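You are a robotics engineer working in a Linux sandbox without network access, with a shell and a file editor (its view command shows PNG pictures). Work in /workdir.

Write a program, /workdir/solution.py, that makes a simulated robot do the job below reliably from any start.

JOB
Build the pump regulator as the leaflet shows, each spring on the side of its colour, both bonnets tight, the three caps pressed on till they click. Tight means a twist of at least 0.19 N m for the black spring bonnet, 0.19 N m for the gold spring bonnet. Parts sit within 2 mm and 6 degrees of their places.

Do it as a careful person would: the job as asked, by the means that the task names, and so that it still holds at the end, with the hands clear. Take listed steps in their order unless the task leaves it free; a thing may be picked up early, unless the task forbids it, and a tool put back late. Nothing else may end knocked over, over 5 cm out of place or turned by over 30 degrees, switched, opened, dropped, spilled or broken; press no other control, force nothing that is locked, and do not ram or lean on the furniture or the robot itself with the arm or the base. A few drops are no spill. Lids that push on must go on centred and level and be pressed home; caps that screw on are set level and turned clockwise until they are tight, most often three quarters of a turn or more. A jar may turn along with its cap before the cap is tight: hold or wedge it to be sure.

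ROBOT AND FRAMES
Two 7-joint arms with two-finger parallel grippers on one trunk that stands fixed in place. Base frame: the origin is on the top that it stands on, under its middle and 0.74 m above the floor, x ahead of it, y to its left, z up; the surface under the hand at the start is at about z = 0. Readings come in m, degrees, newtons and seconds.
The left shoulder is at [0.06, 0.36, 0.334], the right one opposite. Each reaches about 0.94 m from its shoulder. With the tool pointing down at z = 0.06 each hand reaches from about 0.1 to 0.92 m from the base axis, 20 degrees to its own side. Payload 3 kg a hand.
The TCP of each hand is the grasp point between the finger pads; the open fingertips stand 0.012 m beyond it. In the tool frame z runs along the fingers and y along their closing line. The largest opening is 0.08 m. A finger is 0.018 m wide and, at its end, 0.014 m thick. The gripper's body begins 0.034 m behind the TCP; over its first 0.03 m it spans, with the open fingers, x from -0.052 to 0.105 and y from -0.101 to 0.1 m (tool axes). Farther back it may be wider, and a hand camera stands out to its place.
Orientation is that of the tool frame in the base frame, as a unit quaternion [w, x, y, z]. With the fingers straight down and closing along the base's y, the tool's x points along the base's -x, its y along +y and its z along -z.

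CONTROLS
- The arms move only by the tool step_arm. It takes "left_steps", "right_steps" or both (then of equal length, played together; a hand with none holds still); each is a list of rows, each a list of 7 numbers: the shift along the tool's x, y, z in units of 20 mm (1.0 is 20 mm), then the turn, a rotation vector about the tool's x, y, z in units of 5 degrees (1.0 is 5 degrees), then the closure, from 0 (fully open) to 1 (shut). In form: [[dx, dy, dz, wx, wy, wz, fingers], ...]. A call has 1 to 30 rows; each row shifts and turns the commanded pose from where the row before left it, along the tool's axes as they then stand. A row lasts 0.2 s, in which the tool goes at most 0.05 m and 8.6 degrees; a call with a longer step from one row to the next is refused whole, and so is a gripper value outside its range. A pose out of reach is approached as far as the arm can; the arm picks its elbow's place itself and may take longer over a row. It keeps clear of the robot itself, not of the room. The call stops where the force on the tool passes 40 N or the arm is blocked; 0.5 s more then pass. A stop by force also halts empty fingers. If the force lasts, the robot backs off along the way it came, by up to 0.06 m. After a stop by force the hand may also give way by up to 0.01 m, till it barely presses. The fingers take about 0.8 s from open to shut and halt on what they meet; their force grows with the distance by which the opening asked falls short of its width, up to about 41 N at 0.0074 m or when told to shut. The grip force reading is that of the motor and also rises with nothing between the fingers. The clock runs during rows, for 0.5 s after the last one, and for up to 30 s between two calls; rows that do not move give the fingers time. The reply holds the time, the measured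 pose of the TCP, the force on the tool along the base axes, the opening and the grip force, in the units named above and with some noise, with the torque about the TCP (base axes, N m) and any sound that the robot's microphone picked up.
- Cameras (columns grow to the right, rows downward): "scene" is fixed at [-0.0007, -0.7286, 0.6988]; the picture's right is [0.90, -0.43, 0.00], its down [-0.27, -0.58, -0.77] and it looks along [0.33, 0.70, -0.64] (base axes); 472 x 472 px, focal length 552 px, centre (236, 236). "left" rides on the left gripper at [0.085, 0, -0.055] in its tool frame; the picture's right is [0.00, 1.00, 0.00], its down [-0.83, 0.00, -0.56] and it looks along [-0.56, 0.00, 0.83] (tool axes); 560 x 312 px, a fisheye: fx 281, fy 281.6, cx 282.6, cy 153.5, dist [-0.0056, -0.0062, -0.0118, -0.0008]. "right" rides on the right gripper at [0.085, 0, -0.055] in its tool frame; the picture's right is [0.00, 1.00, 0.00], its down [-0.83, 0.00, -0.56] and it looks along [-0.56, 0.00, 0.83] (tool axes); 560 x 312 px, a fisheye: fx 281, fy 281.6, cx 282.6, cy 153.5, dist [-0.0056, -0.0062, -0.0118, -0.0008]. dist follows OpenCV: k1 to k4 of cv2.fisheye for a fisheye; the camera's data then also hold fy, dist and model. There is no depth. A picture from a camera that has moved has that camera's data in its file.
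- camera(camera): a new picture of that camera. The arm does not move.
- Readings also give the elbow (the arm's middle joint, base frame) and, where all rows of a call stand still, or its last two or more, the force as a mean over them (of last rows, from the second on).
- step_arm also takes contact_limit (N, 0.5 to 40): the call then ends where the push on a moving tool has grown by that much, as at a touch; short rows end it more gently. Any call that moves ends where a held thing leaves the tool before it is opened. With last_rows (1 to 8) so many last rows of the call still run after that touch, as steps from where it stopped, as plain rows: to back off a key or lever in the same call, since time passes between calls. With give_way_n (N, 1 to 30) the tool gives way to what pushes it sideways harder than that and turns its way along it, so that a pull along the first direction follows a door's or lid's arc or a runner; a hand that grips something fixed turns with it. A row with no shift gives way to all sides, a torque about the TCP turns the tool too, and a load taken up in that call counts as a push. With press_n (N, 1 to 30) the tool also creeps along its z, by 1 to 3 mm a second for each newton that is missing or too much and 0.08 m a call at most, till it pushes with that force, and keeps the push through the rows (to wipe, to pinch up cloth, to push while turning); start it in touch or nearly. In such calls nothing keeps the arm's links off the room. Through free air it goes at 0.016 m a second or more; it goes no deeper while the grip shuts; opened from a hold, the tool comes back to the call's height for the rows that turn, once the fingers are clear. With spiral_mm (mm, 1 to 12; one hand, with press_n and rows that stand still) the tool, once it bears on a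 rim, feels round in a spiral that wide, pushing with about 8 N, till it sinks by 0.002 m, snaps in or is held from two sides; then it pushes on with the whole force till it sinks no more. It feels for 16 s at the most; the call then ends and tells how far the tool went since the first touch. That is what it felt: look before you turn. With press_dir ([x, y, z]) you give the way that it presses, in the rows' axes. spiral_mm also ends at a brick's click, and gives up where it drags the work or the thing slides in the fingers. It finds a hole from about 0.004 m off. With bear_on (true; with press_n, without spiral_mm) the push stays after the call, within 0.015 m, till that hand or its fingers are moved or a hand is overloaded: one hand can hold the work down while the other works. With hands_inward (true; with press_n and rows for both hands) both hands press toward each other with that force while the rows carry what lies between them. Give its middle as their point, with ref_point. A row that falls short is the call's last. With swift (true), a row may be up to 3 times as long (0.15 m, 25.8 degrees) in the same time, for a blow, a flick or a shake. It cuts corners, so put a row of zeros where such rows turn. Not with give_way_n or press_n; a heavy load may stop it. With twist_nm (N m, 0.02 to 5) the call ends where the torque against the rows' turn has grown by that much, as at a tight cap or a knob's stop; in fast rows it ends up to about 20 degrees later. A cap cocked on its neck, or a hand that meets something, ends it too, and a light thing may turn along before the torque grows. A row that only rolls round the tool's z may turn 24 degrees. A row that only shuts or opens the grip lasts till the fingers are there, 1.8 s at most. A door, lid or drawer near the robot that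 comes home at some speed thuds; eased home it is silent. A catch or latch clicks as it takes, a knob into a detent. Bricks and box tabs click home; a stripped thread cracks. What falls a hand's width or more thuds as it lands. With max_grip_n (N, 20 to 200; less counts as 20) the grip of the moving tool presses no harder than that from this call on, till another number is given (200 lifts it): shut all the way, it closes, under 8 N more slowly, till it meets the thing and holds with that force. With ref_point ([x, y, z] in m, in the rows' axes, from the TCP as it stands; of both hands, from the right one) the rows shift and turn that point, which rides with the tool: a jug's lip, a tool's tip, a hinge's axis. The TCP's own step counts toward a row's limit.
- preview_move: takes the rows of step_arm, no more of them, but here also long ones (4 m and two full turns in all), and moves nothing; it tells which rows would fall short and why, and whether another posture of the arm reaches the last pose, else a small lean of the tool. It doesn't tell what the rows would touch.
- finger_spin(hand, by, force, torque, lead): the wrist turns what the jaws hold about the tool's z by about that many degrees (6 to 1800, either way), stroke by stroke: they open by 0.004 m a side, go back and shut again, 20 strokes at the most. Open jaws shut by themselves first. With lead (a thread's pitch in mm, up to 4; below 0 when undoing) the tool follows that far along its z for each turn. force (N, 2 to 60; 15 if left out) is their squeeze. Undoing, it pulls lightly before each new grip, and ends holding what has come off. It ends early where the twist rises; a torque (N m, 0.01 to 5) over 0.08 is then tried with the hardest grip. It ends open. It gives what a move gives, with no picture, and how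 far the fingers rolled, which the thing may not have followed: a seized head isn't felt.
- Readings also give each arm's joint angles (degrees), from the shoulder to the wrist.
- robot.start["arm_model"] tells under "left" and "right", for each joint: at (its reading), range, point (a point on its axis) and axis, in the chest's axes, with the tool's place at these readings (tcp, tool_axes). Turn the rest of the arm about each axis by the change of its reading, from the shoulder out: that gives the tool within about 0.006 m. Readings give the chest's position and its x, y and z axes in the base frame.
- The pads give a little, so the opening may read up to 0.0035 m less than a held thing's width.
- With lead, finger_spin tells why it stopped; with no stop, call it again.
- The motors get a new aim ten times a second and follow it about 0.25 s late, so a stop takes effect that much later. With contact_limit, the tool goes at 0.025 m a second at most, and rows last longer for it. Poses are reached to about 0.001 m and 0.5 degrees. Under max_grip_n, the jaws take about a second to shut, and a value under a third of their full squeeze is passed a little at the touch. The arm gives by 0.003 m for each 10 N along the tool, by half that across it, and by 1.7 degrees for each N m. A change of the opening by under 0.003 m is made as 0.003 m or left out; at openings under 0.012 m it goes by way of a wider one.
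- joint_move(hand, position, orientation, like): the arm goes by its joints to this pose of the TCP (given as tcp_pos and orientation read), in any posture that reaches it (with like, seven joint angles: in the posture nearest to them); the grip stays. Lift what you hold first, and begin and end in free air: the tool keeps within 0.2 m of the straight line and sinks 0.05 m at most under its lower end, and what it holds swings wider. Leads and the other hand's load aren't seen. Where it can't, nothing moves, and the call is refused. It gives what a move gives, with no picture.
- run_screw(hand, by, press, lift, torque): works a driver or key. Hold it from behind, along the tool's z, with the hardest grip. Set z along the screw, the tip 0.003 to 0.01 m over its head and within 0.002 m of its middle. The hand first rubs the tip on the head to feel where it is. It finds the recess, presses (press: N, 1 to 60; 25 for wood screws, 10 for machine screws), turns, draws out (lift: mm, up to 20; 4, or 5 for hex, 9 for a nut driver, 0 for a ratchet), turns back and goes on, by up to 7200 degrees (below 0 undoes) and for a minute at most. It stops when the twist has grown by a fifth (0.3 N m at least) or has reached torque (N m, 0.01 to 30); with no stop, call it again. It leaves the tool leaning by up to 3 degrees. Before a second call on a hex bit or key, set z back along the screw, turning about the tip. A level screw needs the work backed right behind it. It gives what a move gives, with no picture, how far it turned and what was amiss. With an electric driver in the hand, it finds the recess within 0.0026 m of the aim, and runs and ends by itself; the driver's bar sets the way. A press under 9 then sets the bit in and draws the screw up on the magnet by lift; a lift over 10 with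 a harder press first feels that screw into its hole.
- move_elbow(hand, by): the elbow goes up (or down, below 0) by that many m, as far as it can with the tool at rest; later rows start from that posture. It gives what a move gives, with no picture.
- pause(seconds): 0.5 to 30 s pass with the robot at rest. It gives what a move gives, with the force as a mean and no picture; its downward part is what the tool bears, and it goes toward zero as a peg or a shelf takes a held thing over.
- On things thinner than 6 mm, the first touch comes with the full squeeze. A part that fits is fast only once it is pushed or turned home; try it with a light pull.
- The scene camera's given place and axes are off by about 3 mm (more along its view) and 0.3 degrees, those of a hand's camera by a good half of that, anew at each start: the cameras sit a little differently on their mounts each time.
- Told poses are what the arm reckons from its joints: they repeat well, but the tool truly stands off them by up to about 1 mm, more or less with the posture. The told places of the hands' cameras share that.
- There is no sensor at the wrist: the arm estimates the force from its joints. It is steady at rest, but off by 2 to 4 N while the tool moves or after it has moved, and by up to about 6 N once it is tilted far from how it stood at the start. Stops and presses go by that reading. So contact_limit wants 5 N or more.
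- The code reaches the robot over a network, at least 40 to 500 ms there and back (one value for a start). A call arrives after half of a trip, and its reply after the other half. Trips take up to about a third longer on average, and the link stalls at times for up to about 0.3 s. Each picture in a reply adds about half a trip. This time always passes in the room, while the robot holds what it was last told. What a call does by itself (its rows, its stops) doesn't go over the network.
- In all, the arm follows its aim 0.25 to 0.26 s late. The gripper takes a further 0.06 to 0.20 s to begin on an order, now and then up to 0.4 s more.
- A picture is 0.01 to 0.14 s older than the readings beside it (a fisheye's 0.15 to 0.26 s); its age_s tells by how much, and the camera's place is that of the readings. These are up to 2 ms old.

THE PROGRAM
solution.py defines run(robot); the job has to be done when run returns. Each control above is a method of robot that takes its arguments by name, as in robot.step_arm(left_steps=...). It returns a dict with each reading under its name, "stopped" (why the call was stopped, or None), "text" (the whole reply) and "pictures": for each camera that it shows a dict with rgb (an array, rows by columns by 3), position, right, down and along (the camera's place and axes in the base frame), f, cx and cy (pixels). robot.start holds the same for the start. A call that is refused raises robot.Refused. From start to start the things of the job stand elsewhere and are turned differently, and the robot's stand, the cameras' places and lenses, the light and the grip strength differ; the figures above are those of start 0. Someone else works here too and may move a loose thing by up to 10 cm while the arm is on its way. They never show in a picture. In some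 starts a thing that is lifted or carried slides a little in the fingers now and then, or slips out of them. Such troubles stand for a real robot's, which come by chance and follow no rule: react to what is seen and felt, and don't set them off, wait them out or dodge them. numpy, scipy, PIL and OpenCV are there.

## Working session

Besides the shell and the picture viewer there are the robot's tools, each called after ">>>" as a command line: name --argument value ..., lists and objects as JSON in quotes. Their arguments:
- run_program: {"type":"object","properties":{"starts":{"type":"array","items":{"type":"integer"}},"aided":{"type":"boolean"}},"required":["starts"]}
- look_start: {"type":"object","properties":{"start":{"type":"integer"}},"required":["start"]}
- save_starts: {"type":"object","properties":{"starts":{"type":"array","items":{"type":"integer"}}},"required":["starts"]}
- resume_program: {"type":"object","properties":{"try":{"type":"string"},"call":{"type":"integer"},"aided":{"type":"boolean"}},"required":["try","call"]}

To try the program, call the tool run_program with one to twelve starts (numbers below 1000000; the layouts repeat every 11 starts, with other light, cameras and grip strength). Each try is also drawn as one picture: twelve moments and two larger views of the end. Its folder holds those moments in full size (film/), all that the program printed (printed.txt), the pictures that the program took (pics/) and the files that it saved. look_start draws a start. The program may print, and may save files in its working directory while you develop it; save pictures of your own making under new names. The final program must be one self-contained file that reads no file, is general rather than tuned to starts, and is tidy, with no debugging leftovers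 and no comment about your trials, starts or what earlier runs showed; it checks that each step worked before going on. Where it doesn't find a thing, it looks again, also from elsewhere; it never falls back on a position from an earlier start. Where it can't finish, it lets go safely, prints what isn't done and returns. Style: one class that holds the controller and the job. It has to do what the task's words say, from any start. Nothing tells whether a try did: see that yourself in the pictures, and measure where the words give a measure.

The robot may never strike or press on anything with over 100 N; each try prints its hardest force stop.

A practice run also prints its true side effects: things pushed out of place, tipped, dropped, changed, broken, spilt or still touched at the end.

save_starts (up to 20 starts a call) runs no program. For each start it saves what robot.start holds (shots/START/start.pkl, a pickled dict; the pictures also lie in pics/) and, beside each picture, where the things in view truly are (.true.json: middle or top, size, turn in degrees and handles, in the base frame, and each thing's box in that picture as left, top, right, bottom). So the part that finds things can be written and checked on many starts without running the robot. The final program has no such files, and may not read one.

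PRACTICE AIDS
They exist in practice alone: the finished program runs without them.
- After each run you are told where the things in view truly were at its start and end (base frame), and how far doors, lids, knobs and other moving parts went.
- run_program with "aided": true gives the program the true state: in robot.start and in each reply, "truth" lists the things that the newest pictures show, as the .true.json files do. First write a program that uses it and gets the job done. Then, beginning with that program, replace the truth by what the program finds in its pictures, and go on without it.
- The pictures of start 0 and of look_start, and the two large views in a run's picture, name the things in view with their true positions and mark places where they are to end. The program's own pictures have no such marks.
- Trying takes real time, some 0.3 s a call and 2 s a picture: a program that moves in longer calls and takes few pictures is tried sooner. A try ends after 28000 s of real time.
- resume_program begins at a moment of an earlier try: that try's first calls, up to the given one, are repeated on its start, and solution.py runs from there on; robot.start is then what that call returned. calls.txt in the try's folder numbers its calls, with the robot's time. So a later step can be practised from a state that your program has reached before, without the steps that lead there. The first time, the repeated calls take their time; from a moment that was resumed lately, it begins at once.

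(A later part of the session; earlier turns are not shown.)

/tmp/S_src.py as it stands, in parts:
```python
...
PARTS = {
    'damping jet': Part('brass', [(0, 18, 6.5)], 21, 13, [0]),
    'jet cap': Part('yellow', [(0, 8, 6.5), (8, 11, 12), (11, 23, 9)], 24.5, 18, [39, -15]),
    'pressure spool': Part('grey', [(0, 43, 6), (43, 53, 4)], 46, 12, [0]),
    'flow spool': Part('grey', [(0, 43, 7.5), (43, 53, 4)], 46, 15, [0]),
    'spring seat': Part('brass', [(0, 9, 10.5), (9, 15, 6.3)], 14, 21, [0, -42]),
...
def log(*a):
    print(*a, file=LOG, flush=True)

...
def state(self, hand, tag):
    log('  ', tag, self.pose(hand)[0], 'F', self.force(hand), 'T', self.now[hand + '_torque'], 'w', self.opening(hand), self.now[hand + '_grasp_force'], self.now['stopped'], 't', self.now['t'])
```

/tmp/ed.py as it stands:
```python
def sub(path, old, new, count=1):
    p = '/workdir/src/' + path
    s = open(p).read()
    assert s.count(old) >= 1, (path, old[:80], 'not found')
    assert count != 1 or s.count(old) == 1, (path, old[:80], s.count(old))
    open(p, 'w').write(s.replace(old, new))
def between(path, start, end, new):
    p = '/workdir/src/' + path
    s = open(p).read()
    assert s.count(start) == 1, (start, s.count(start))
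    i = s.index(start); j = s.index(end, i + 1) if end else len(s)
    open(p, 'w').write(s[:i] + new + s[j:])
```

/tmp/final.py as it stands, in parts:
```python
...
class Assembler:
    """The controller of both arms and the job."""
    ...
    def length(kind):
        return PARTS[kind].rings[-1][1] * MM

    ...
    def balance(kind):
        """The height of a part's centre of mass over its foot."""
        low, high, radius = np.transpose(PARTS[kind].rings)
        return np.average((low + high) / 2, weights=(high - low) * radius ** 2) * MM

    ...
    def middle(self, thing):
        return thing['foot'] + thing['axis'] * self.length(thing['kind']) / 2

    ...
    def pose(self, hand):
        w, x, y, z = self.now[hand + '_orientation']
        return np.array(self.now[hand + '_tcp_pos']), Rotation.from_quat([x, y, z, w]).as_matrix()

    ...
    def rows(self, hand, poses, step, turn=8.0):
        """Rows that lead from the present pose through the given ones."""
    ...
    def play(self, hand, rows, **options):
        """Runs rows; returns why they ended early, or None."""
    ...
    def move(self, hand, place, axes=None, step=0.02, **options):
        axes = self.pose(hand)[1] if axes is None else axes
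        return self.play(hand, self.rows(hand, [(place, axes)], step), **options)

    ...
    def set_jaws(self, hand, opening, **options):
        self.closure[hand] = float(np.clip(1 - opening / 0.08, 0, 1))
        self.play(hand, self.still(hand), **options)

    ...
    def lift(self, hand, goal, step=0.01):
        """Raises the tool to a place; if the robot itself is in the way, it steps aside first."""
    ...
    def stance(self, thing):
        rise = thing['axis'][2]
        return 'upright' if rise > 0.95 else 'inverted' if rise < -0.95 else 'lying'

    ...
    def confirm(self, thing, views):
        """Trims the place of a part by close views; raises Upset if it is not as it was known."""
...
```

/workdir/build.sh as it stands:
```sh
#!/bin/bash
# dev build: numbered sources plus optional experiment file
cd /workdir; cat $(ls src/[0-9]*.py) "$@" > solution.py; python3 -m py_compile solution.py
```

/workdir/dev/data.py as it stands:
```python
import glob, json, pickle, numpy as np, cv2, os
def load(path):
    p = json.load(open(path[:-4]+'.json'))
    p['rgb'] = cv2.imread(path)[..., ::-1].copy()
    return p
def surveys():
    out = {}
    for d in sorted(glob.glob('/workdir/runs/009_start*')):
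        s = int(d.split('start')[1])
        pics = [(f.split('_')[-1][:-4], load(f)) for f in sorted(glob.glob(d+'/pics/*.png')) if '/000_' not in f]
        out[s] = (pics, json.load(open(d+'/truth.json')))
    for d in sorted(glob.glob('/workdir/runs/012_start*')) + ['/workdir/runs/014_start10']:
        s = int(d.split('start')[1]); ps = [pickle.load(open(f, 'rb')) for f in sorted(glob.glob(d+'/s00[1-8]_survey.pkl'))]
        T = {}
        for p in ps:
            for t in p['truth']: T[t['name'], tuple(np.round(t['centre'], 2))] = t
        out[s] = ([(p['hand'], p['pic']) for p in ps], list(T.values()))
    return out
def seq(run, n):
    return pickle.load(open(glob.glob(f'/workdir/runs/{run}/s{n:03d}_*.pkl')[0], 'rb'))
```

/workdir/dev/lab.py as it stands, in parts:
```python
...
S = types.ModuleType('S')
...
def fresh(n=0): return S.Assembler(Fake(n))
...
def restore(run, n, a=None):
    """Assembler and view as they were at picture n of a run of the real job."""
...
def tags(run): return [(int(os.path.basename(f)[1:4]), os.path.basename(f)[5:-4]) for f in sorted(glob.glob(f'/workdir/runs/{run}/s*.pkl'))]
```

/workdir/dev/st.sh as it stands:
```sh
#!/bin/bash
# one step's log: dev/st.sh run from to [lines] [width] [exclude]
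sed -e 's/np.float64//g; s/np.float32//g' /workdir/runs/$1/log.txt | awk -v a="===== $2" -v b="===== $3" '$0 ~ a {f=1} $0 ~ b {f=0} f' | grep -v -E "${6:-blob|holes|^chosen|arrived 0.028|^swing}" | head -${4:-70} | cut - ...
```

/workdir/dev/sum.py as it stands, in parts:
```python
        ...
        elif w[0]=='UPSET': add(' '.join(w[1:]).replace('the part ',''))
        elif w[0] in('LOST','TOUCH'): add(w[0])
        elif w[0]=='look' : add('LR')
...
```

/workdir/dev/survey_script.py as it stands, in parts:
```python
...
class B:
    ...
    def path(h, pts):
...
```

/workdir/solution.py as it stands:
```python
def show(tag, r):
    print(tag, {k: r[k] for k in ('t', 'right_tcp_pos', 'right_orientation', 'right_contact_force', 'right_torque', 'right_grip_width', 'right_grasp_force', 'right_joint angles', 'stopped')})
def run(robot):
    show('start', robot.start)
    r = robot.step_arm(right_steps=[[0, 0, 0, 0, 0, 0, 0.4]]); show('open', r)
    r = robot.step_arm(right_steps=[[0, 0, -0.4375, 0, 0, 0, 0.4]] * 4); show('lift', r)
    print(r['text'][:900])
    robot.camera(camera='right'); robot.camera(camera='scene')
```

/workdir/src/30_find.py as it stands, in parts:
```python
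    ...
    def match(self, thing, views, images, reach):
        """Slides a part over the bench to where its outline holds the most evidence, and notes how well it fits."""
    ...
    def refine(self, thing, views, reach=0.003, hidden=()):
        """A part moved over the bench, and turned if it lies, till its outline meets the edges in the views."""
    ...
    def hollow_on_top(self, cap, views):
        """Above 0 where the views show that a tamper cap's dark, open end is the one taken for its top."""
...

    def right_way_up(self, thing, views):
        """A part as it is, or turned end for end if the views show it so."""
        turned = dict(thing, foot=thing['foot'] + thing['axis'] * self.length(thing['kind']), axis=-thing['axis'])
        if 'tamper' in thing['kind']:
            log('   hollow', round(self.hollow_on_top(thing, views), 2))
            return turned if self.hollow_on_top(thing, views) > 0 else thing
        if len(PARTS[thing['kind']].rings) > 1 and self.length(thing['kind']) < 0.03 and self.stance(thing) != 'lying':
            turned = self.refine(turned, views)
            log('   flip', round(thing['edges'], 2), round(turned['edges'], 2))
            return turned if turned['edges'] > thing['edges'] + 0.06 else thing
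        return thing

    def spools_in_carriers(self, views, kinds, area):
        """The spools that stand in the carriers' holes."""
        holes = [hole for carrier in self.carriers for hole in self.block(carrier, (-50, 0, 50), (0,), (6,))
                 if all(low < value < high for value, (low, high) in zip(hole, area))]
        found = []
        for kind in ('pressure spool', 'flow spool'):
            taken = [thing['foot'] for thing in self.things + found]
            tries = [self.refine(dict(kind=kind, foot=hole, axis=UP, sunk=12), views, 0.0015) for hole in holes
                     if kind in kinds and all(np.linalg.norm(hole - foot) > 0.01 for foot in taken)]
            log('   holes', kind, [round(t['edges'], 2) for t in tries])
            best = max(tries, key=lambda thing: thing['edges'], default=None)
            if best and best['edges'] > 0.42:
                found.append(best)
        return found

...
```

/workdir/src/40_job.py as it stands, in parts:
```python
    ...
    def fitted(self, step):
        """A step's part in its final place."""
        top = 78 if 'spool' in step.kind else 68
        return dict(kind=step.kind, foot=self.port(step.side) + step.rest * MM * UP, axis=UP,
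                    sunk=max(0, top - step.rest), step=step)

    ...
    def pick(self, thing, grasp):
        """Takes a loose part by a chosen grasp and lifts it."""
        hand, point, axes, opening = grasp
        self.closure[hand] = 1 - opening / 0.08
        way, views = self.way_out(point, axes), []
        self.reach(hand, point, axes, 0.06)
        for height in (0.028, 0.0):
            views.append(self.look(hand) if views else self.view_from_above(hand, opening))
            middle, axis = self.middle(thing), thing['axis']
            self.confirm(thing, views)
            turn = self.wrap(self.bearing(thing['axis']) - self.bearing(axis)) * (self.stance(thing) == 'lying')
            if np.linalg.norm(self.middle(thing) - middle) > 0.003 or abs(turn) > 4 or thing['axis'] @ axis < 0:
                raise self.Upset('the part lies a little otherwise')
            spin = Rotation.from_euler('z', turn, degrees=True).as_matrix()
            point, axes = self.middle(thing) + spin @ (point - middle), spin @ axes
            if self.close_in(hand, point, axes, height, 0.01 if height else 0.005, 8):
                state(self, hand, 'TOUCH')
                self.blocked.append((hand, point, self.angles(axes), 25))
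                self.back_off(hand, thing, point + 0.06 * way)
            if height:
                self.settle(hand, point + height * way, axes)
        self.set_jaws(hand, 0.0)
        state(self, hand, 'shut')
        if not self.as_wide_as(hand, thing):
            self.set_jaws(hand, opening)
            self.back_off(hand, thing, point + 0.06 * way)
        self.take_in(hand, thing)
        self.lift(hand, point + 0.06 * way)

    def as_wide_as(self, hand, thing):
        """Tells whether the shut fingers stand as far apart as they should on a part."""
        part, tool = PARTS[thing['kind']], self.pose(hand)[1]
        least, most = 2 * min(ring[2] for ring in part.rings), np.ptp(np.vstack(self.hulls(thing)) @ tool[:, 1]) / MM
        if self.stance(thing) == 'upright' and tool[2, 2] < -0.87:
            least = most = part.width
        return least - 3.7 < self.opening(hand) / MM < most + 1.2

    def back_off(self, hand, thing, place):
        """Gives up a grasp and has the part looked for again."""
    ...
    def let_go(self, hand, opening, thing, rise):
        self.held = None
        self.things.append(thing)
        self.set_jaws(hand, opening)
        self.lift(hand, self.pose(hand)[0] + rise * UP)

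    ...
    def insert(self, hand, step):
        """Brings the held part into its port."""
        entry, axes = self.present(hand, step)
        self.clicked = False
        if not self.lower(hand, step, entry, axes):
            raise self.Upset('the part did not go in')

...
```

View /tmp/a.png

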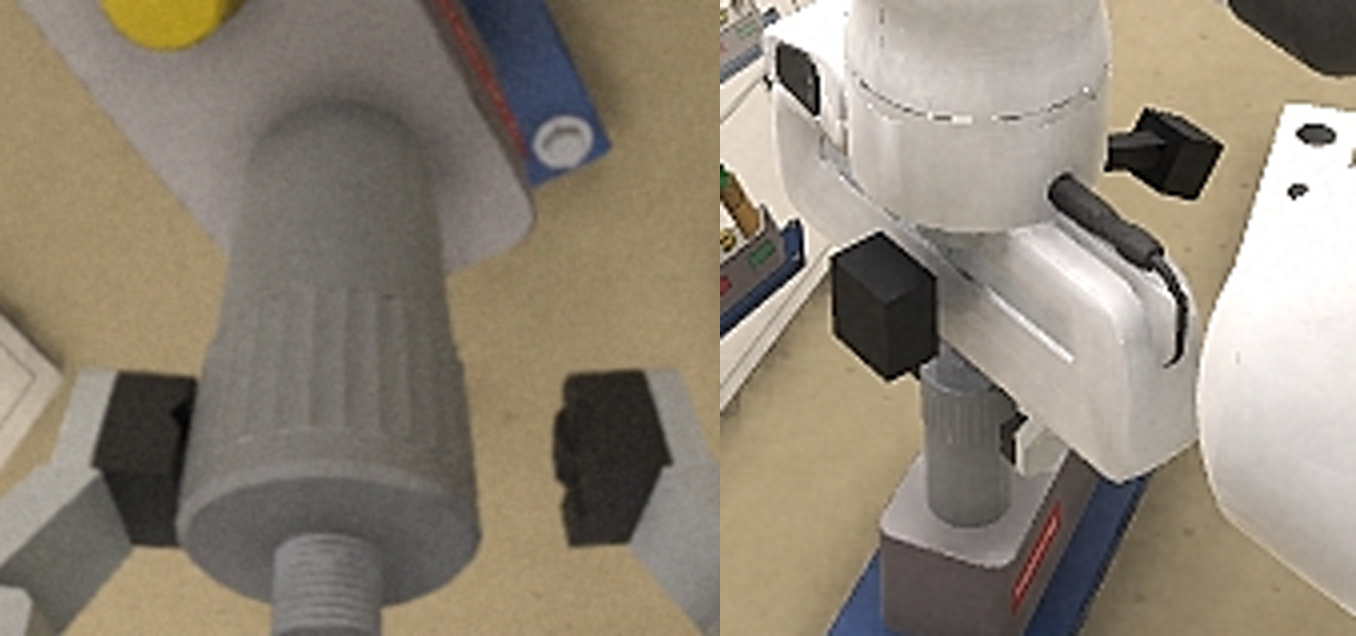

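```bash
cd /workdir && cat > /tmp/head.py <<'EOF'
def show(tag, r):
    print(tag, r['t'], r['right_tcp_pos'], 'F', r['right_contact_force'], 'T', r['right_torque'], r['right_grip_width'], r['right_grasp_force'], str(r['stopped'])[:90])
def go(robot, tag, rows, **k):
    r = robot.step_arm(right_steps=rows, **k); show(tag, r); return r
EOF
cat /tmp/head.py > solution.py; cat >> solution.py <<'EOF'
def run(robot):
    show('start', robot.start)
    go(robot, 'open', [[0, 0, 0, 0, 0, 0, 0.4]])
    go(robot, 'shut', [[0, 0, 0, 0, 0, 0, 1.0]])
    go(robot, 'open', [[0, 0, 0, 0, 0, 0, 0.4]])
    go(robot, 'wide', [[0, 0, 0, 0, 0, 0, 0.25]])
    go(robot, 'wider', [[0, 0, 0, 0, 0, 0, 0.0]])
    go(robot, 'lift', [[0, 0, -0.2, 0, 0, 0, 0.0]] * 8, contact_limit=10)
EOF
```

```text
(no output)
```

>>> resume_program --try "039_start91" --call 480

```text
start 91: the program ran to its end; ended at 948 s after 6 calls; force stops 0; side effects: rg bonnet red is still touched; picture: runs/041_start91/film.png
truly, at the start (base frame, m): pressure spool middle [0.259, -0.068, 0.033], turned -85.0 degrees; spring seat middle [0.228, 0.122, 0.008], turned -83.0 degrees; red regulator spring middle [0.41, -0.045, 0.018], turned 111.0 degrees; spring guide middle [0.323, -0.289, 0.011], turned 54.0 degrees; flow spool middle [0.296, 0.258, 0.027], turned 115.0 degrees; spring seat middle [0.202, -0.202, 0.008], turned -116.0 degrees; green regulator spring middle [0.176, 0.069, 0.018], turned -104.0 degrees; spring guide middle [0.478, 0.278, 0.011], turned 43.0 degrees; damping jet middle [0.155, 0.019, 0.009], turned -60.0 degrees; black spring bonnet middle [0.401, -0.235, 0.017], turned -135.0 degrees; red tamper cap middle [0.368, 0.312, 0.009], turned 65.0 degrees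; green tamper cap middle [0.195, -0.09, 0.009], turned 111.0 degrees; regulator leaflet middle [0.56, 0.029, 0.133], turned -91.0 degrees
truly, at the end (base frame, m): spring guide middle [0.32, 0.082, 0.122], turned -116.0 degrees; spring seat middle [0.32, 0.082, 0.086], turned 125.0 degrees; green regulator spring middle [0.32, 0.082, 0.105], turned 27.0 degrees; black spring bonnet middle [0.32, 0.178, 0.109], turned -102.0 degrees; red tamper cap middle [0.368, 0.312, 0.009], turned 65.0 degrees; gold spring bonnet middle [0.094, 0.179, 0.019], turned -101.0 degrees; jet cap middle [0.32, 0.13, 0.071], turned 141.0 degrees; right spool carrier middle [0.23, 0.37, 0.009], turned -90.0 degrees; regulator leaflet middle [0.56, 0.029, 0.133], turned -91.0 degrees; left spool carrier middle [0.263, -0.118, 0.009], turned -85.0 degrees
start 938.5 [0.3203, 0.1786, 0.1296] F [0.5, -0.5, -0.8] T [0.0, 0.0, -0.11] 0.0348 24.2 stopped in row 3 (right hand): the torque grew by the amount asked; the commanded pose is 
open 939.6 [0.3156, 0.1811, 0.1294] F [-7.7, 5.3, -0.2] T [-0.03, 0.01, -0.05] 0.0456 0.0 None
shut 941.3 [0.3202, 0.1785, 0.1298] F [-0.8, 0.3, 0.7] T [-0.14, -0.03, 0.11] 0.0348 24.0 None
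open 942.4 [0.3157, 0.1812, 0.1297] F [-7.1, 5.5, -1.0] T [0.01, 0.04, -0.02] 0.0456 0.1 None
wide 944.3 [0.3105, 0.1841, 0.1296] F [-6.8, 4.9, 0.0] T [0.07, 0.08, 0.07] 0.0573 0.2 None
wider 946.4 [0.3023, 0.1886, 0.1296] F [-15.5, 7.9, 1.1] T [0.12, -0.2, -0.08] 0.0762 0.0 None
lift 947.5 [0.3011, 0.189, 0.1296] F [-4.7, 1.5, 0.3] T [0.09, 0.04, 0.0] 0.0789 0.1 stopped in row 2 (right hand): the force on the tool changed by as much as was asked; the
```

```bash
cd /workdir && cat /tmp/head.py > solution.py; cat >> solution.py <<'EOF'
def run(robot):
    show('start', robot.start)
    go(robot, 'open', [[0, 0, 0, 0, 0, 0, 0.4]])
    go(robot, 'roll+', [[0, 0, 0, 0, 0, 0.4, 0.4]] * 4, twist_nm=0.4)
    go(robot, 'still', [[0, 0, 0, 0, 0, 0, 0.4]] * 2)
    go(robot, 'x+', [[0.1, 0, 0, 0, 0, 0, 0.4]] * 5, contact_limit=15)
    go(robot, 'x-', [[-0.1, 0, 0, 0, 0, 0, 0.4]] * 10, contact_limit=15)
    go(robot, 'down', [[0, 0, 0.1, 0, 0, 0, 0.4]] * 3, contact_limit=15)
    go(robot, 'tilt', [[0, 0, 0, 0, 0.4, 0, 0.4]] * 4, contact_limit=15)
    go(robot, 'tilt', [[0, 0, 0, 0, -0.4, 0, 0.4]] * 8, contact_limit=15)
    go(robot, 'lift', [[0, 0, -0.2, 0, 0, 0, 0.4]] * 8, contact_limit=10)
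EOF
```

```text
(no output)
```

>>> resume_program --try "039_start91" --call 480

```text
start 91: the program ran to its end; ended at 953 s after 9 calls; force stops 0; side effects: none; picture: runs/042_start91/film.png
truly, at the start (base frame, m): pressure spool middle [0.259, -0.068, 0.033], turned -85.0 degrees; spring seat middle [0.228, 0.122, 0.008], turned -83.0 degrees; red regulator spring middle [0.41, -0.045, 0.018], turned 111.0 degrees; spring guide middle [0.323, -0.289, 0.011], turned 54.0 degrees; flow spool middle [0.296, 0.258, 0.027], turned 115.0 degrees; spring seat middle [0.202, -0.202, 0.008], turned -116.0 degrees; green regulator spring middle [0.176, 0.069, 0.018], turned -104.0 degrees; spring guide middle [0.478, 0.278, 0.011], turned 43.0 degrees; damping jet middle [0.155, 0.019, 0.009], turned -60.0 degrees; black spring bonnet middle [0.401, -0.235, 0.017], turned -135.0 degrees; red tamper cap middle [0.368, 0.312, 0.009], turned 65.0 degrees; green tamper cap middle [0.195, -0.09, 0.009], turned 111.0 degrees; regulator leaflet middle [0.56, 0.029, 0.133], turned -91.0 degrees
truly, at the end (base frame, m): spring guide middle [0.32, 0.082, 0.122], turned -116.0 degrees; spring seat middle [0.32, 0.082, 0.086], turned 125.0 degrees; green regulator spring middle [0.32, 0.082, 0.105], turned 27.0 degrees; black spring bonnet middle [0.32, 0.178, 0.109], turned -105.0 degrees; red tamper cap middle [0.368, 0.312, 0.009], turned 65.0 degrees; gold spring bonnet middle [0.094, 0.179, 0.019], turned -101.0 degrees; jet cap middle [0.32, 0.13, 0.071], turned 141.0 degrees; right spool carrier middle [0.23, 0.37, 0.009], turned -90.0 degrees; regulator leaflet middle [0.56, 0.029, 0.133], turned -91.0 degrees; left spool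 carrier middle [0.263, -0.118, 0.009], turned -85.0 degrees
start 938.5 [0.3203, 0.1786, 0.1296] F [0.5, -0.5, -0.8] T [0.0, 0.0, -0.11] 0.0348 24.2 stopped in row 3 (right hand): the torque grew by the amount asked; the commanded pose is 
open 939.6 [0.3156, 0.1811, 0.1294] F [-7.7, 5.3, -0.2] T [-0.03, 0.01, -0.05] 0.0456 0.0 None
roll+ 941.1 [0.315, 0.182, 0.1294] F [-2.4, -1.2, -0.8] T [0.15, -0.11, 0.42] 0.0474 0.1 stopped in row 3 (right hand): the torque grew by the amount asked; the commanded pose is 
still 942.1 [0.3151, 0.1819, 0.1294] F [-2.8, -0.9, -0.8] T [0.15, -0.11, 0.39] 0.0471 0.0 None
x+ 943.6 [0.315, 0.182, 0.1295] F [-1.0, -1.4, -0.8] T [0.2, -0.09, 0.2] 0.0474 0.2 stopped in row 4 (right hand): the force on the tool changed by as much as was asked; the 
x- 945.0 [0.315, 0.182, 0.1294] F [-1.7, -2.0, -0.3] T [0.13, -0.13, 0.17] 0.0477 0.2 stopped in row 4 (right hand): the force on the tool changed by as much as was asked; the 
down 946.6 [0.315, 0.182, 0.1293] F [-2.0, -1.4, -0.9] T [0.07, -0.12, 0.14] 0.0474 0.1 stopped in row 3 (right hand): the force on the tool changed by as much as was asked; the 
tilt 948.1 [0.316, 0.1807, 0.1292] F [-1.6, -0.5, 1.5] T [-0.04, -0.16, 0.06] 0.0477 0.0 None
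tilt 950.4 [0.316, 0.1818, 0.1292] F [0.3, -3.1, -0.2] T [0.12, -0.08, 0.2] 0.0477 0.1 None
lift 952.6 [0.3134, 0.178, 0.1613] F [-0.2, -2.2, -1.0] T [0.18, -0.12, 0.07] 0.0477 0.1 None
```

```bash
cd /workdir && cat > /tmp/e1.py <<'EOF'
import sys; sys.path.insert(0,'/tmp')
from ed import *
sub('40_job.py', '''        self.set_jaws(hand, opening)
        self.lift(hand, self.pose(hand)[0] + rise * UP)
''', '''        self.set_jaws(hand, opening)
        self.lift(hand, self.work_free(hand) + rise * UP)

    def work_free(self, hand):
        """Begins to raise the opened hand, and rocks it where a pad clings to the part; returns where it stood."""
        at, tool = self.pose(hand)
        for rock in (8, -8, 12, -12, 16, -16, 20, -20):
            if 'force' not in str(self.move(hand, at + 0.008 * UP, tool, 0.004, contact_limit=10)):
                break
            state(self, hand, 'CLINGS')
            for turn in (Rotation.from_euler('y', rock, degrees=True).as_matrix(), np.eye(3)):
                self.play(hand, self.rows(hand, [(at, tool @ turn)], 0.004, 2.0), contact_limit=15)
        return at
''')
EOF
python3 /tmp/e1.py; cat > src/exp9.py <<'EOF'


def run(robot):
    a = Assembler(robot)
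    a.active = 'right'
    a.body = dict(centre=np.array([0.32, 0.13, 0]), yaw=0.0)
    a.closure['right'] = 1.0
    a.let_go('right', 0.048, a.fitted(STEPS[10]), 0.035)
    state(a, 'right', 'end')
    print(open('log.txt').read()[-1500:])
EOF
./build.sh src/exp9.py; sed -i "s/elif w\[0\] in('LOST','TOUCH')/elif w[0] in('LOST','TOUCH','CLINGS')/" dev/sum.py; python3 - <<'EOF'
import pickle,glob
print(open('/workdir/runs/039_start91/calls.txt').read()[:200])
EOF
```

```text
1 2.2 s step_arm
2 5.2 s joint_move
3 8.8 s step_arm
4 12.1 s joint_move
5 15.7 s joint_move
6 15.8 s preview_move
7 17.7 s step_arm
8 18.8 s pause
9 19.0 s camera
10 19.3 s preview_move
11 23.2 s ste
```

>>> resume_program --try "039_start91" --call 480

```text
start 91: the program ran to its end; ended at 946 s after 6 calls; force stops 0; side effects: none; picture: runs/043_start91/film.png
truly, at the start (base frame, m): pressure spool middle [0.259, -0.068, 0.033], turned -85.0 degrees; spring seat middle [0.228, 0.122, 0.008], turned -83.0 degrees; red regulator spring middle [0.41, -0.045, 0.018], turned 111.0 degrees; spring guide middle [0.323, -0.289, 0.011], turned 54.0 degrees; flow spool middle [0.296, 0.258, 0.027], turned 115.0 degrees; spring seat middle [0.202, -0.202, 0.008], turned -116.0 degrees; green regulator spring middle [0.176, 0.069, 0.018], turned -104.0 degrees; spring guide middle [0.478, 0.278, 0.011], turned 43.0 degrees; damping jet middle [0.155, 0.019, 0.009], turned -60.0 degrees; black spring bonnet middle [0.401, -0.235, 0.017], turned -135.0 degrees; red tamper cap middle [0.368, 0.312, 0.009], turned 65.0 degrees; green tamper cap middle [0.195, -0.09, 0.009], turned 111.0 degrees; regulator leaflet middle [0.56, 0.029, 0.133], turned -91.0 degrees
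truly, at the end (base frame, m): spring guide middle [0.32, 0.082, 0.122], turned -116.0 degrees; spring seat middle [0.32, 0.082, 0.086], turned 125.0 degrees; green regulator spring middle [0.32, 0.082, 0.105], turned 27.0 degrees; black spring bonnet middle [0.32, 0.178, 0.109], turned -102.0 degrees; red tamper cap middle [0.368, 0.312, 0.009], turned 65.0 degrees; gold spring bonnet middle [0.094, 0.179, 0.019], turned -101.0 degrees; jet cap middle [0.32, 0.13, 0.071], turned 141.0 degrees; right spool carrier middle [0.23, 0.37, 0.009], turned -90.0 degrees; regulator leaflet middle [0.56, 0.029, 0.133], turned -91.0 degrees; left spool carrier middle [0.263, -0.118, 0.009], turned -85.0 degrees
   CLINGS [0.3149 0.1817 0.1295] F [-1.6  1.2 -1. ] T [0.02, -0.13, 0.1] w 0.0474 0.1 stopped in row 3 (right hand): the force on the tool changed by as much as was asked; the commanded pose now lies on the row's line, as far along as the tool got t 940.9
   end [0.3159 0.1811 0.1641] F [-0.8 -0.1 -0.7] T [-0.06, -0.18, -0.22] w 0.0477 0.1 None t 946.3
```

```bash
cd /workdir && dev/st.sh 039_start88 "gold spring bonnet" "red tamper" 75 190 "blob|holes|^chosen|pic |truth (red|green|black|spring)|flip|^swing|block|carrier|leaflet" | grep -v -E "travel.*(0\.27|0\.21|0\.36)\]"
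```

```text
===== gold spring bonnet -1 936.5
  try 4.7 right [0.181  0.0278 0.0225] [167. -20.   8.] 0.063
travel right [0.181  0.0278 0.0825] [167. -20.   8.] top 0.189 miss 0.0009 None [43.0, 13.6, 32.5, 146.1, -46.2, 39.9, -52.7]
   elbow [42.9, 13.5, 32.6, 146.2, -46.1, 39.8, -52.7] 942.5
   confirm gold spring bonnet fit 0.93 seen 0.97 edges 0.57 [0.1 0.1 0. ]
         truth gold spring bonnet lying [0.1958 0.0242 0.0194] err [-12.2   3.2   0.4] tilt 89 age 0
   arrived 0.028 [-0.2  0.3 -0.2]
   confirm gold spring bonnet fit 0.94 seen 0.97 edges 0.55 [ 0.3 -0.3  0. ]
         truth gold spring bonnet lying [0.196  0.0238 0.0194] err [-12.    2.8   0.4] tilt 89 age 0
   arrived 0.0 [-0.4  0.9  0.1]
   shut [0.1811 0.0292 0.0224] F [3.1 2.3 1.2] T [0.03, 0.27, 0.07] w 0.0366 27.2 None t 950.3
  try 2.1 right [0.3497 0.1059 0.0606] [210.  60.   0.] 0.0526
travel right [0.3497 0.1059 0.0956] [-150.   60.    0.] top 0.149 miss 0.0004 None [23.5, 64.2, 40.6, 73.1, -7.9, 106.5, -144.4]
   elbow [38.4, 57.1, 17.8, 72.7, 7.7, 106.8, -155.4] 959.2
   arrived 0.01 [-0.1  0.2 -0.4]
   arrived -0.006 [-0.4 -0.4 14.3]
   set down 8.3 [0.3493 0.1055 0.0689] F [ 2.6  4.6 -1.9] T [-0.19, 0.21, 0.23] w 0.0366 26.7 stopped in row 3 (right hand): the force on the tool changed by as much as was asked; the comman
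  try 0.0 right [0.3556 0.1081 0.064 ] [10  0  0] 0.055
travel right [0.3556 0.1081 0.124 ] [10.  0.  0.] top 0.163 miss 0.0012 None [79.7, 20.9, -21.5, 126.5, 13.4, 34.7, 38.3]
      review gold spring bonnet 0.15 fit -1.0 seen 1.0 [-6. -3.  0.]
UPSET something has been moved
look round [0.3556 0.1081 0.042 ]
  try 0.0 right [0.3256 0.1081 0.14  ] [0 0 0] 0.08
travel right [0.3256 0.1081 0.14  ] [-0.  0.  0.] top 0.14 miss 0.0012 None [85.5, 17.3, -24.5, 129.3, 11.8, 35.7, 52.7]
  try 0.0 right [0.3706 0.0821 0.14  ] [120   0   0] 0.08
travel right [0.3706 0.0821 0.14  ] [120.   0.   0.] top 0.141 miss 0.0007 None [61.7, 16.0, -6.7, 129.4, 3.9, 34.9, -68.2]
  try 0.0 right [0.3956 0.1774 0.14  ] [240   0   0] 0.08
travel right [0.3956 0.1774 0.14  ] [-120.    0.    0.] top 0.14 miss 0.0008 None [46.6, 29.1, 12.3, 108.5, -9.1, 43.3, -176.3]
      review red tamper cap 0.2 fit -0.97 seen 1.0 [-6.  6.  0.]
   hollow -1.19
         truth gold spring bonnet lying [0.2824 0.1801 0.0194] err [-1.6  0.1  0.4] tilt 89 age 0
  try 0.1 right [0.296  0.1868 0.0197] [ 26. -39.   0.] 0.063
travel right [0.296  0.1868 0.0797] [ 26. -39.   0.] top 0.14 miss 0.0008 None [74.5, 49.4, -19.0, 83.7, 33.3, 86.9, 17.7]
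   confirm gold spring bonnet fit 0.98 seen 0.94 edges 0.68 [ 1.1 -0.2  0. ]
         truth gold spring bonnet lying [0.2835 0.1799 0.0194] err [-0.5 -0.1  0.4] tilt 89 age 0
   arrived 0.028 [ 0.4 -0.1 -0.5]
   confirm gold spring bonnet fit 0.98 seen 0.95 edges 0.67 [-0.1  0.1  0. ]
         truth gold spring bonnet lying [0.2834 0.18   0.0194] err [-0.6 -0.   0.4] tilt 89 age 0
   arrived 0.0 [-0.3 -0.2 -0.2]
   shut [0.2965 0.1865 0.0195] F [3.9 5.5 1.3] T [-0.22, 0.5, 0.19] w 0.0389 26.9 None t 1009.7
  try 1.2 right [0.3148 0.1751 0.0567] [150.  50.   0.] 0.0549
travel right [0.3148 0.1751 0.0917] [150.  50.   0.] top 0.092 miss 0.0003 None [29.4, 38.4, 25.9, 111.1, 44.1, 51.8, -132.1]
   elbow [38.3, 36.5, 16.1, 110.4, 50.5, 55.5, -135.4] 1019.2
   arrived 0.01 [0.5 0.1 0.1]
   arrived -0.006 [-0.5  0.5  5. ]
   set down -1.0 [0.3143 0.1756 0.0557] F [-0.3  4.6 -1.7] T [-0.25, -0.09, 0.41] w 0.0389 27.2 stopped in row 10 (right hand): the force on the tool changed by as much as was asked; the com
  try 0.0 right [0.3145 0.1756 0.064 ] [0 0 0] 0.055
travel right [0.3145 0.1756 0.124 ] [-0.  0.  0.] top 0.124 miss 0.0007 None [110.4, 36.1, -47.8, 115.6, 37.9, 45.4, 39.7]
   elbow [87.7, 27.1, -23.5, 117.3, 16.8, 39.2, 53.1] 1033.3
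   confirm gold spring bonnet fit 0.9 seen 0.76 edges 0.79 [-0.9  0.8  0. ]
         truth gold spring bonnet upright [0.3136 0.1764 0.042 ] err [-1.4  0.4  0. ] tilt 0 age 0
   arrived 0.028 [0.2 0.6 0.3]
UPSET something has been moved
   hollow -4.29
   hollow -4.3
         truth damping jet upright [ 0.3194 -0.0701  0.048 ] err [-0.6 -0.1  0. ] tilt 0 age 0
         truth jet cap upright [ 0.3195 -0.0694  0.0705] err [-0.5  0.6 -0.5] tilt 0 age 0
```

```bash
cd /workdir && cat > dev/t_flip2.py <<'EOF'
from lab import *
from multiprocessing import Pool
def one(run):
    out=[]; T=tags(run)
    for k,(n,tag) in enumerate(T):
        if tag!='view_from_above': continue
        p=seq(run,n); at=np.array(p['now'][p['hand']+'_tcp_pos'])
        a=fresh(int(run.split('start')[1]))
        things=[t for t in p['state']['things'] if 'step' not in t]
        t=min(things,key=lambda t:np.linalg.norm((a.middle(t)-at)[:2]))
        if a.stance(t)!='lying' or len(S.PARTS[t['kind']].rings)<2 or abs(t['axis'][2])>0.1: continue
        a,v=restore(run,n); views=[v]
        tr=[x for x in v['truth'] if x['name']==t['kind']]
        if not tr: continue
        tr=min(tr,key=lambda x:np.linalg.norm(a.middle(t)-x['centre']))
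        if np.linalg.norm(a.middle(t)-tr['centre'])>0.02: continue
        res=[]
        for rep in range(2):
            s=a.refine(a.refine(t,views),views,0.001)
            f=dict(s,foot=s['foot']+2*s['axis']*a.balance(s['kind']),axis=s['axis']*[-1,-1,1]); f['foot'][2]=s['foot'][2]
            f=a.refine(a.refine(f,views,0.005),views,0.001)
            res.append('%.2f/%.2f'%(s['edges'],f['edges']))
            if k+1<len(T) and T[k+1][1]=='pick': _,v2=restore(run,n+1,a); views=[v,v2]
            else: break
        out.append((t['kind'],run,n,round(np.linalg.norm(a.middle(s)-tr['centre'])*1000),round(np.linalg.norm(a.middle(f)-tr['centre'])*1000),res,s['edges']-f['edges']))
    return out
if __name__=='__main__':
    runs=[os.path.basename(d) for d in sorted(glob.glob('/workdir/runs/03[389]_*'))]
    with Pool(2) as p: R=sum(p.map(one,runs),[])
    for kind in S.PARTS:
        r=sorted([x for x in R if x[0]==kind],key=lambda x:x[-1])
        if r:
            print(kind,len(r),'median',round(np.median([x[-1] for x in r]),2))
            for x in r[:4]: print('    ',x[1:-1])
EOF
cd dev && time python3 t_flip2.py
```

```text
pressure spool 4 median 0.1
     ('033_start60', 47, 4, 13, ['0.70/0.59', '0.62/0.55'])
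     ('033_start60', 44, 5, 8, ['0.64/0.55'])
     ('033_start60', 45, 5, 9, ['0.65/0.55', '0.64/0.54'])
     ('033_start60', 37, 2, 1, ['0.71/0.54', '0.69/0.52'])
black spring bonnet 32 median 0.21
     ('039_start87', 68, 1, 11, ['0.68/0.52', '0.66/0.50'])
     ('038_start76', 68, 1, 12, ['0.70/0.51', '0.66/0.49'])
     ('038_start75', 73, 2, 12, ['0.71/0.51', '0.67/0.49'])
     ('038_start76', 71, 1, 11, ['0.71/0.52', '0.68/0.49'])
gold spring bonnet 48 median 0.19
     ('039_start88', 80, 12, 2, ['0.57/0.66', '0.55/0.64'])
     ('038_start74', 73, 1, 11, ['0.68/0.54'])
     ('039_start88', 86, 1, 11, ['0.68/0.56', '0.67/0.53'])
     ('039_start83', 94, 1, 11, ['0.68/0.54', '0.65/0.50'])
real	0m32.452s
user	1m2.199s
sys	0m1.156s
```

```bash
cd /workdir && cat > /tmp/e1.py <<'EOF'
import sys; sys.path.insert(0,'/tmp')
from ed import *
between('30_find.py', "    def right_way_up(self, thing, views):", "    def spools_in_carriers", '''    def right_way_up(self, thing, views):
        """A part as it is, or turned end for end if the views show it so."""
        kind, lying = thing['kind'], self.stance(thing) == 'lying'
        span = 2 * self.balance(kind) if lying else self.length(kind)
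        turned = dict(thing, foot=thing['foot'] + thing['axis'] * span, axis=-thing['axis'])
        if 'tamper' in kind:
            log('   hollow', round(self.hollow_on_top(thing, views), 2))
            return turned if self.hollow_on_top(thing, views) > 0 else thing
        if len(PARTS[kind].rings) > 1 and lying == (self.length(kind) > 0.03):
            turned = self.refine(self.refine(turned, views, 0.005), views, 0.001) if lying else self.refine(turned, views)
            log('   flip', round(thing['edges'], 2), round(turned['edges'], 2))
            return turned if turned['edges'] > thing['edges'] + 0.06 else thing
        return thing

''')
sub('30_find.py', "            turned = self.refine(self.refine(turned, views, 0.005), views, 0.001) if lying else self.refine(turned, views)\n",
"            for reach in (0.005, 0.001) if lying else (0.003,):\n                turned = self.refine(turned, views, reach)\n")
EOF
python3 /tmp/e1.py; ./build.sh; cd dev; python3 - <<'EOF'
from lab import *
a,v=restore('039_start88',80)
t=[t for t in a.things if 'gold' in t['kind']][0]
print(t); 
try: a.confirm(t,[v])
except Exception as e: print('EX',e)
print(t, a.middle(t)); print([x for x in v['truth'] if 'gold' in x['name']])
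print(open('/tmp/log.txt').read()[-400:])
EOF
```

```text
{'kind': 'gold spring bonnet', 'foot': array([0.2366, 0.0147, 0.0187]), 'axis': array([-0.9747,  0.2228,  0.0175]), 'score': np.float64(24382.069418945313), 'fit': np.float64(0.9053752934551408), 'seen': np.float64(0.7881124159752743), 'edges': 0.5389154553413391}
{'kind': 'gold spring bonnet', 'foot': array([0.1655, 0.0317, 0.02  ]), 'axis': array([ 0.9763, -0.2156, -0.0175]), 'score': np.float64(24382.069418945313), 'fit': np.float64(0.9053752934551408), 'seen': np.float64(0.7881124159752743), 'edges': 0.5389154553413391} [0.2065 0.0226 0.0193]
[{'name': 'gold spring bonnet', 'centre': [0.208, 0.021, 0.019], 'size': [0.039, 0.039, 0.084], 'yaw': 168.0, 'tilt': 89, 'foot_top_z': [-0.001, 0.04]}]
   confirm gold spring bonnet fit 0.93 seen 0.97 edges 0.57 [0.1 0.1 0. ]
         known gold spring bonnet lying [0.1958 0.0242 0.0194]
   flip 0.57 0.65
```

View /workdir/runs/039_start86/film.png

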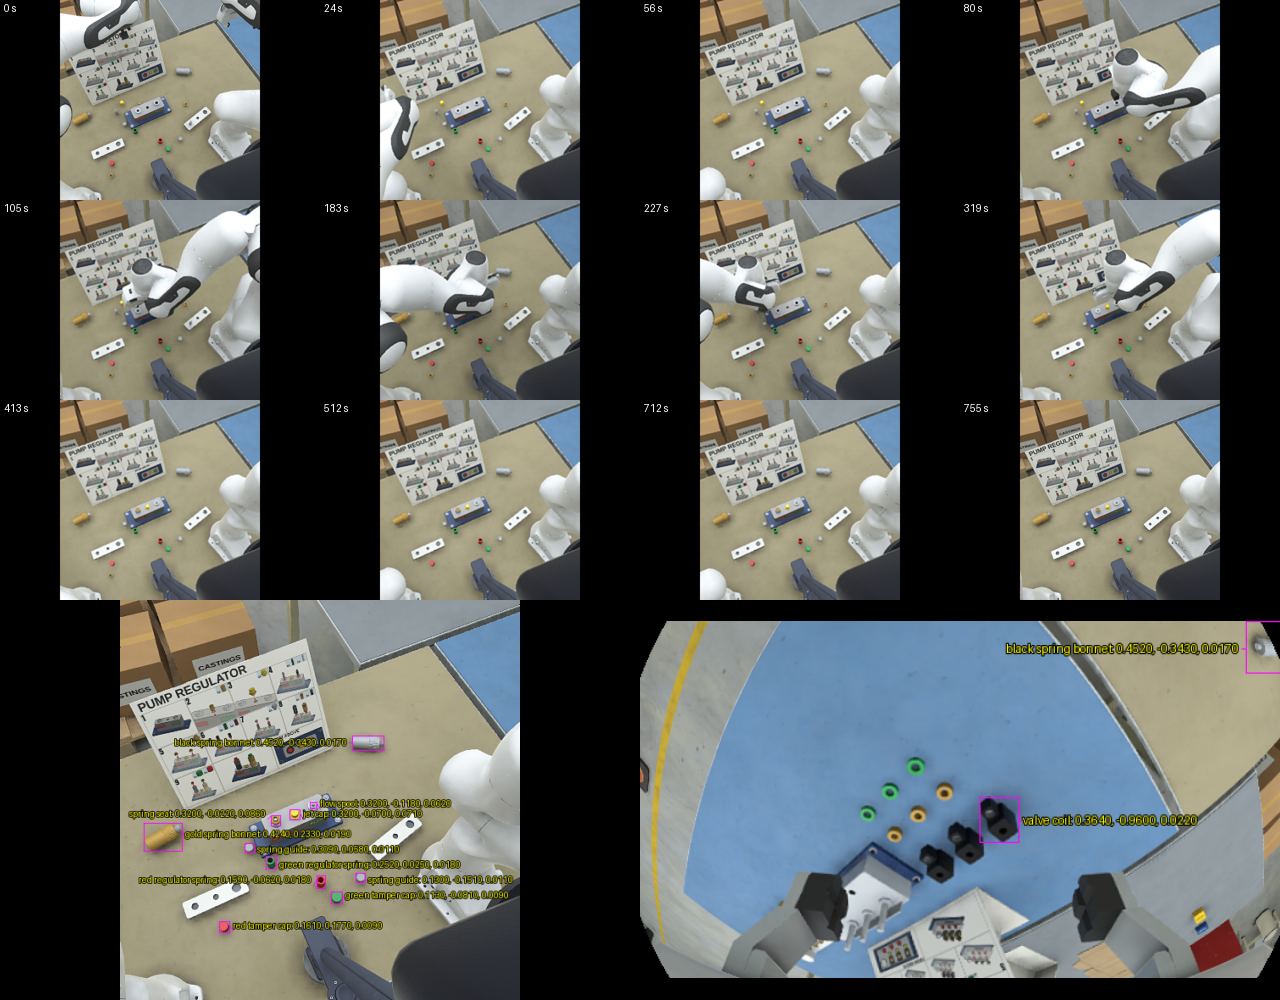

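```bash
cd /workdir && cat > dev/slips.py <<'EOF'
import glob,re,numpy as np
rows=[]
for d in sorted(glob.glob('/workdir/runs/0[23456]*_start*')):
    try: L=open(d+'/log.txt').read().replace('np.float64','').split('\n')
    except: continue
    for i,l in enumerate(L):
        m=re.match(r'LOST ([a-z ]+) \[([^\]]*)\]',l)
        if not m: continue
        kind=m.group(1); p=np.array(m.group(2).split(),float); end=None
        for l2 in L[i+1:]:
            if l2.startswith(('=====','LOST')): break
            m2=re.match(r'\s+truth '+kind+r' (\w+) \[([^\]]*)\]',l2)
            if m2 and 'confirm' in prev: end=(m2.group(1),np.array(m2.group(2).split(),float)); break
            prev=l2
        rows.append((p[2],d.split('/')[-1],kind,p,end))
seen=set()
for z,r,k,p,e in sorted(rows,key=lambda x:x[0]):
    key=(r.split('_')[1],k,round(z,2))
    if key in seen: continue
    seen.add(key)
    print('%.3f'%z,r[4:],k[-12:],(e[0][:3],round(np.linalg.norm((e[1]-p)[:2]),3)) if e else None)
EOF
python3 dev/slips.py | sed 's/np.float64//' | column -c 200
```

```text
bash: column: command not found
```

```bash
cd /workdir && python3 dev/slips.py | sed 's/np.float64//' | paste - - | cut -c1-150
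```

```text
0.060 start3 jet cap ('inv', (0.017))	0.061 start71 spring seat None
0.062 start62 pring bonnet ('lyi', (0.018))	0.063 start39 d tamper cap ('upr', (0.009))
0.064 start60 pring bonnet ('lyi', (0.082))	0.065 start50 pring bonnet ('lyi', (0.219))
0.066 start73 spring seat ('upr', (0.159))	0.068 start39 spring guide ('inv', (0.001))
0.071 start71 damping jet ('lyi', (0.008))	0.073 start39 d tamper cap ('upr', (0.006))
0.077 start55 flow spool ('lyi', (0.038))	0.077 start71 spring guide ('inv', (0.045))
0.077 start57 d tamper cap ('upr', (0.008))	0.079 start54 lator spring ('upr', (0.001))
0.085 start49 spring guide ('inv', (0.139))	0.085 start59 lator spring ('upr', (0.001))
0.088 start89 flow spool ('upr', (0.241))	0.088 start51 flow spool ('upr', (0.002))
0.088 start51 lator spring ('lyi', (0.043))	0.088 start62 pring bonnet ('lyi', (0.085))
0.089 start73 damping jet ('upr', (0.06))	0.092 start47 pring bonnet ('lyi', (0.094))
0.092 start45 spring seat ('upr', (0.059))	0.097 start45 d tamper cap None
0.099 start86 spring seat None	0.100 start79 jet cap ('lyi', (0.034))
0.103 start71 pring bonnet ('upr', (0.002))	0.109 start39 spring guide ('lyi', (0.044))
0.110 start55 spring guide ('inv', (0.089))	0.111 start71 damping jet ('lyi', (0.052))
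0.112 start83 spring guide ('inv', (0.188))	0.118 start82 spring guide ('lyi', (0.037))
0.125 start60 essure spool ('lyi', (0.026))	0.129 start60 lator spring ('upr', (0.05))
0.130 start71 essure spool ('lyi', (0.022))	0.139 start60 essure spool ('lyi', (0.054))
0.140 start68 lator spring ('lyi', (0.056))	0.150 start50 d tamper cap ('inv', (0.044))
0.152 start60 essure spool None	0.157 start45 n tamper cap ('lyi', (0.034))
0.187 start60 pring bonnet ('lyi', (0.076))	0.223 start89 pring bonnet ('upr', (0.223))
0.225 start82 pring bonnet ('upr', (0.226))	0.361 start79 n tamper cap ('upr', (0.281))
```

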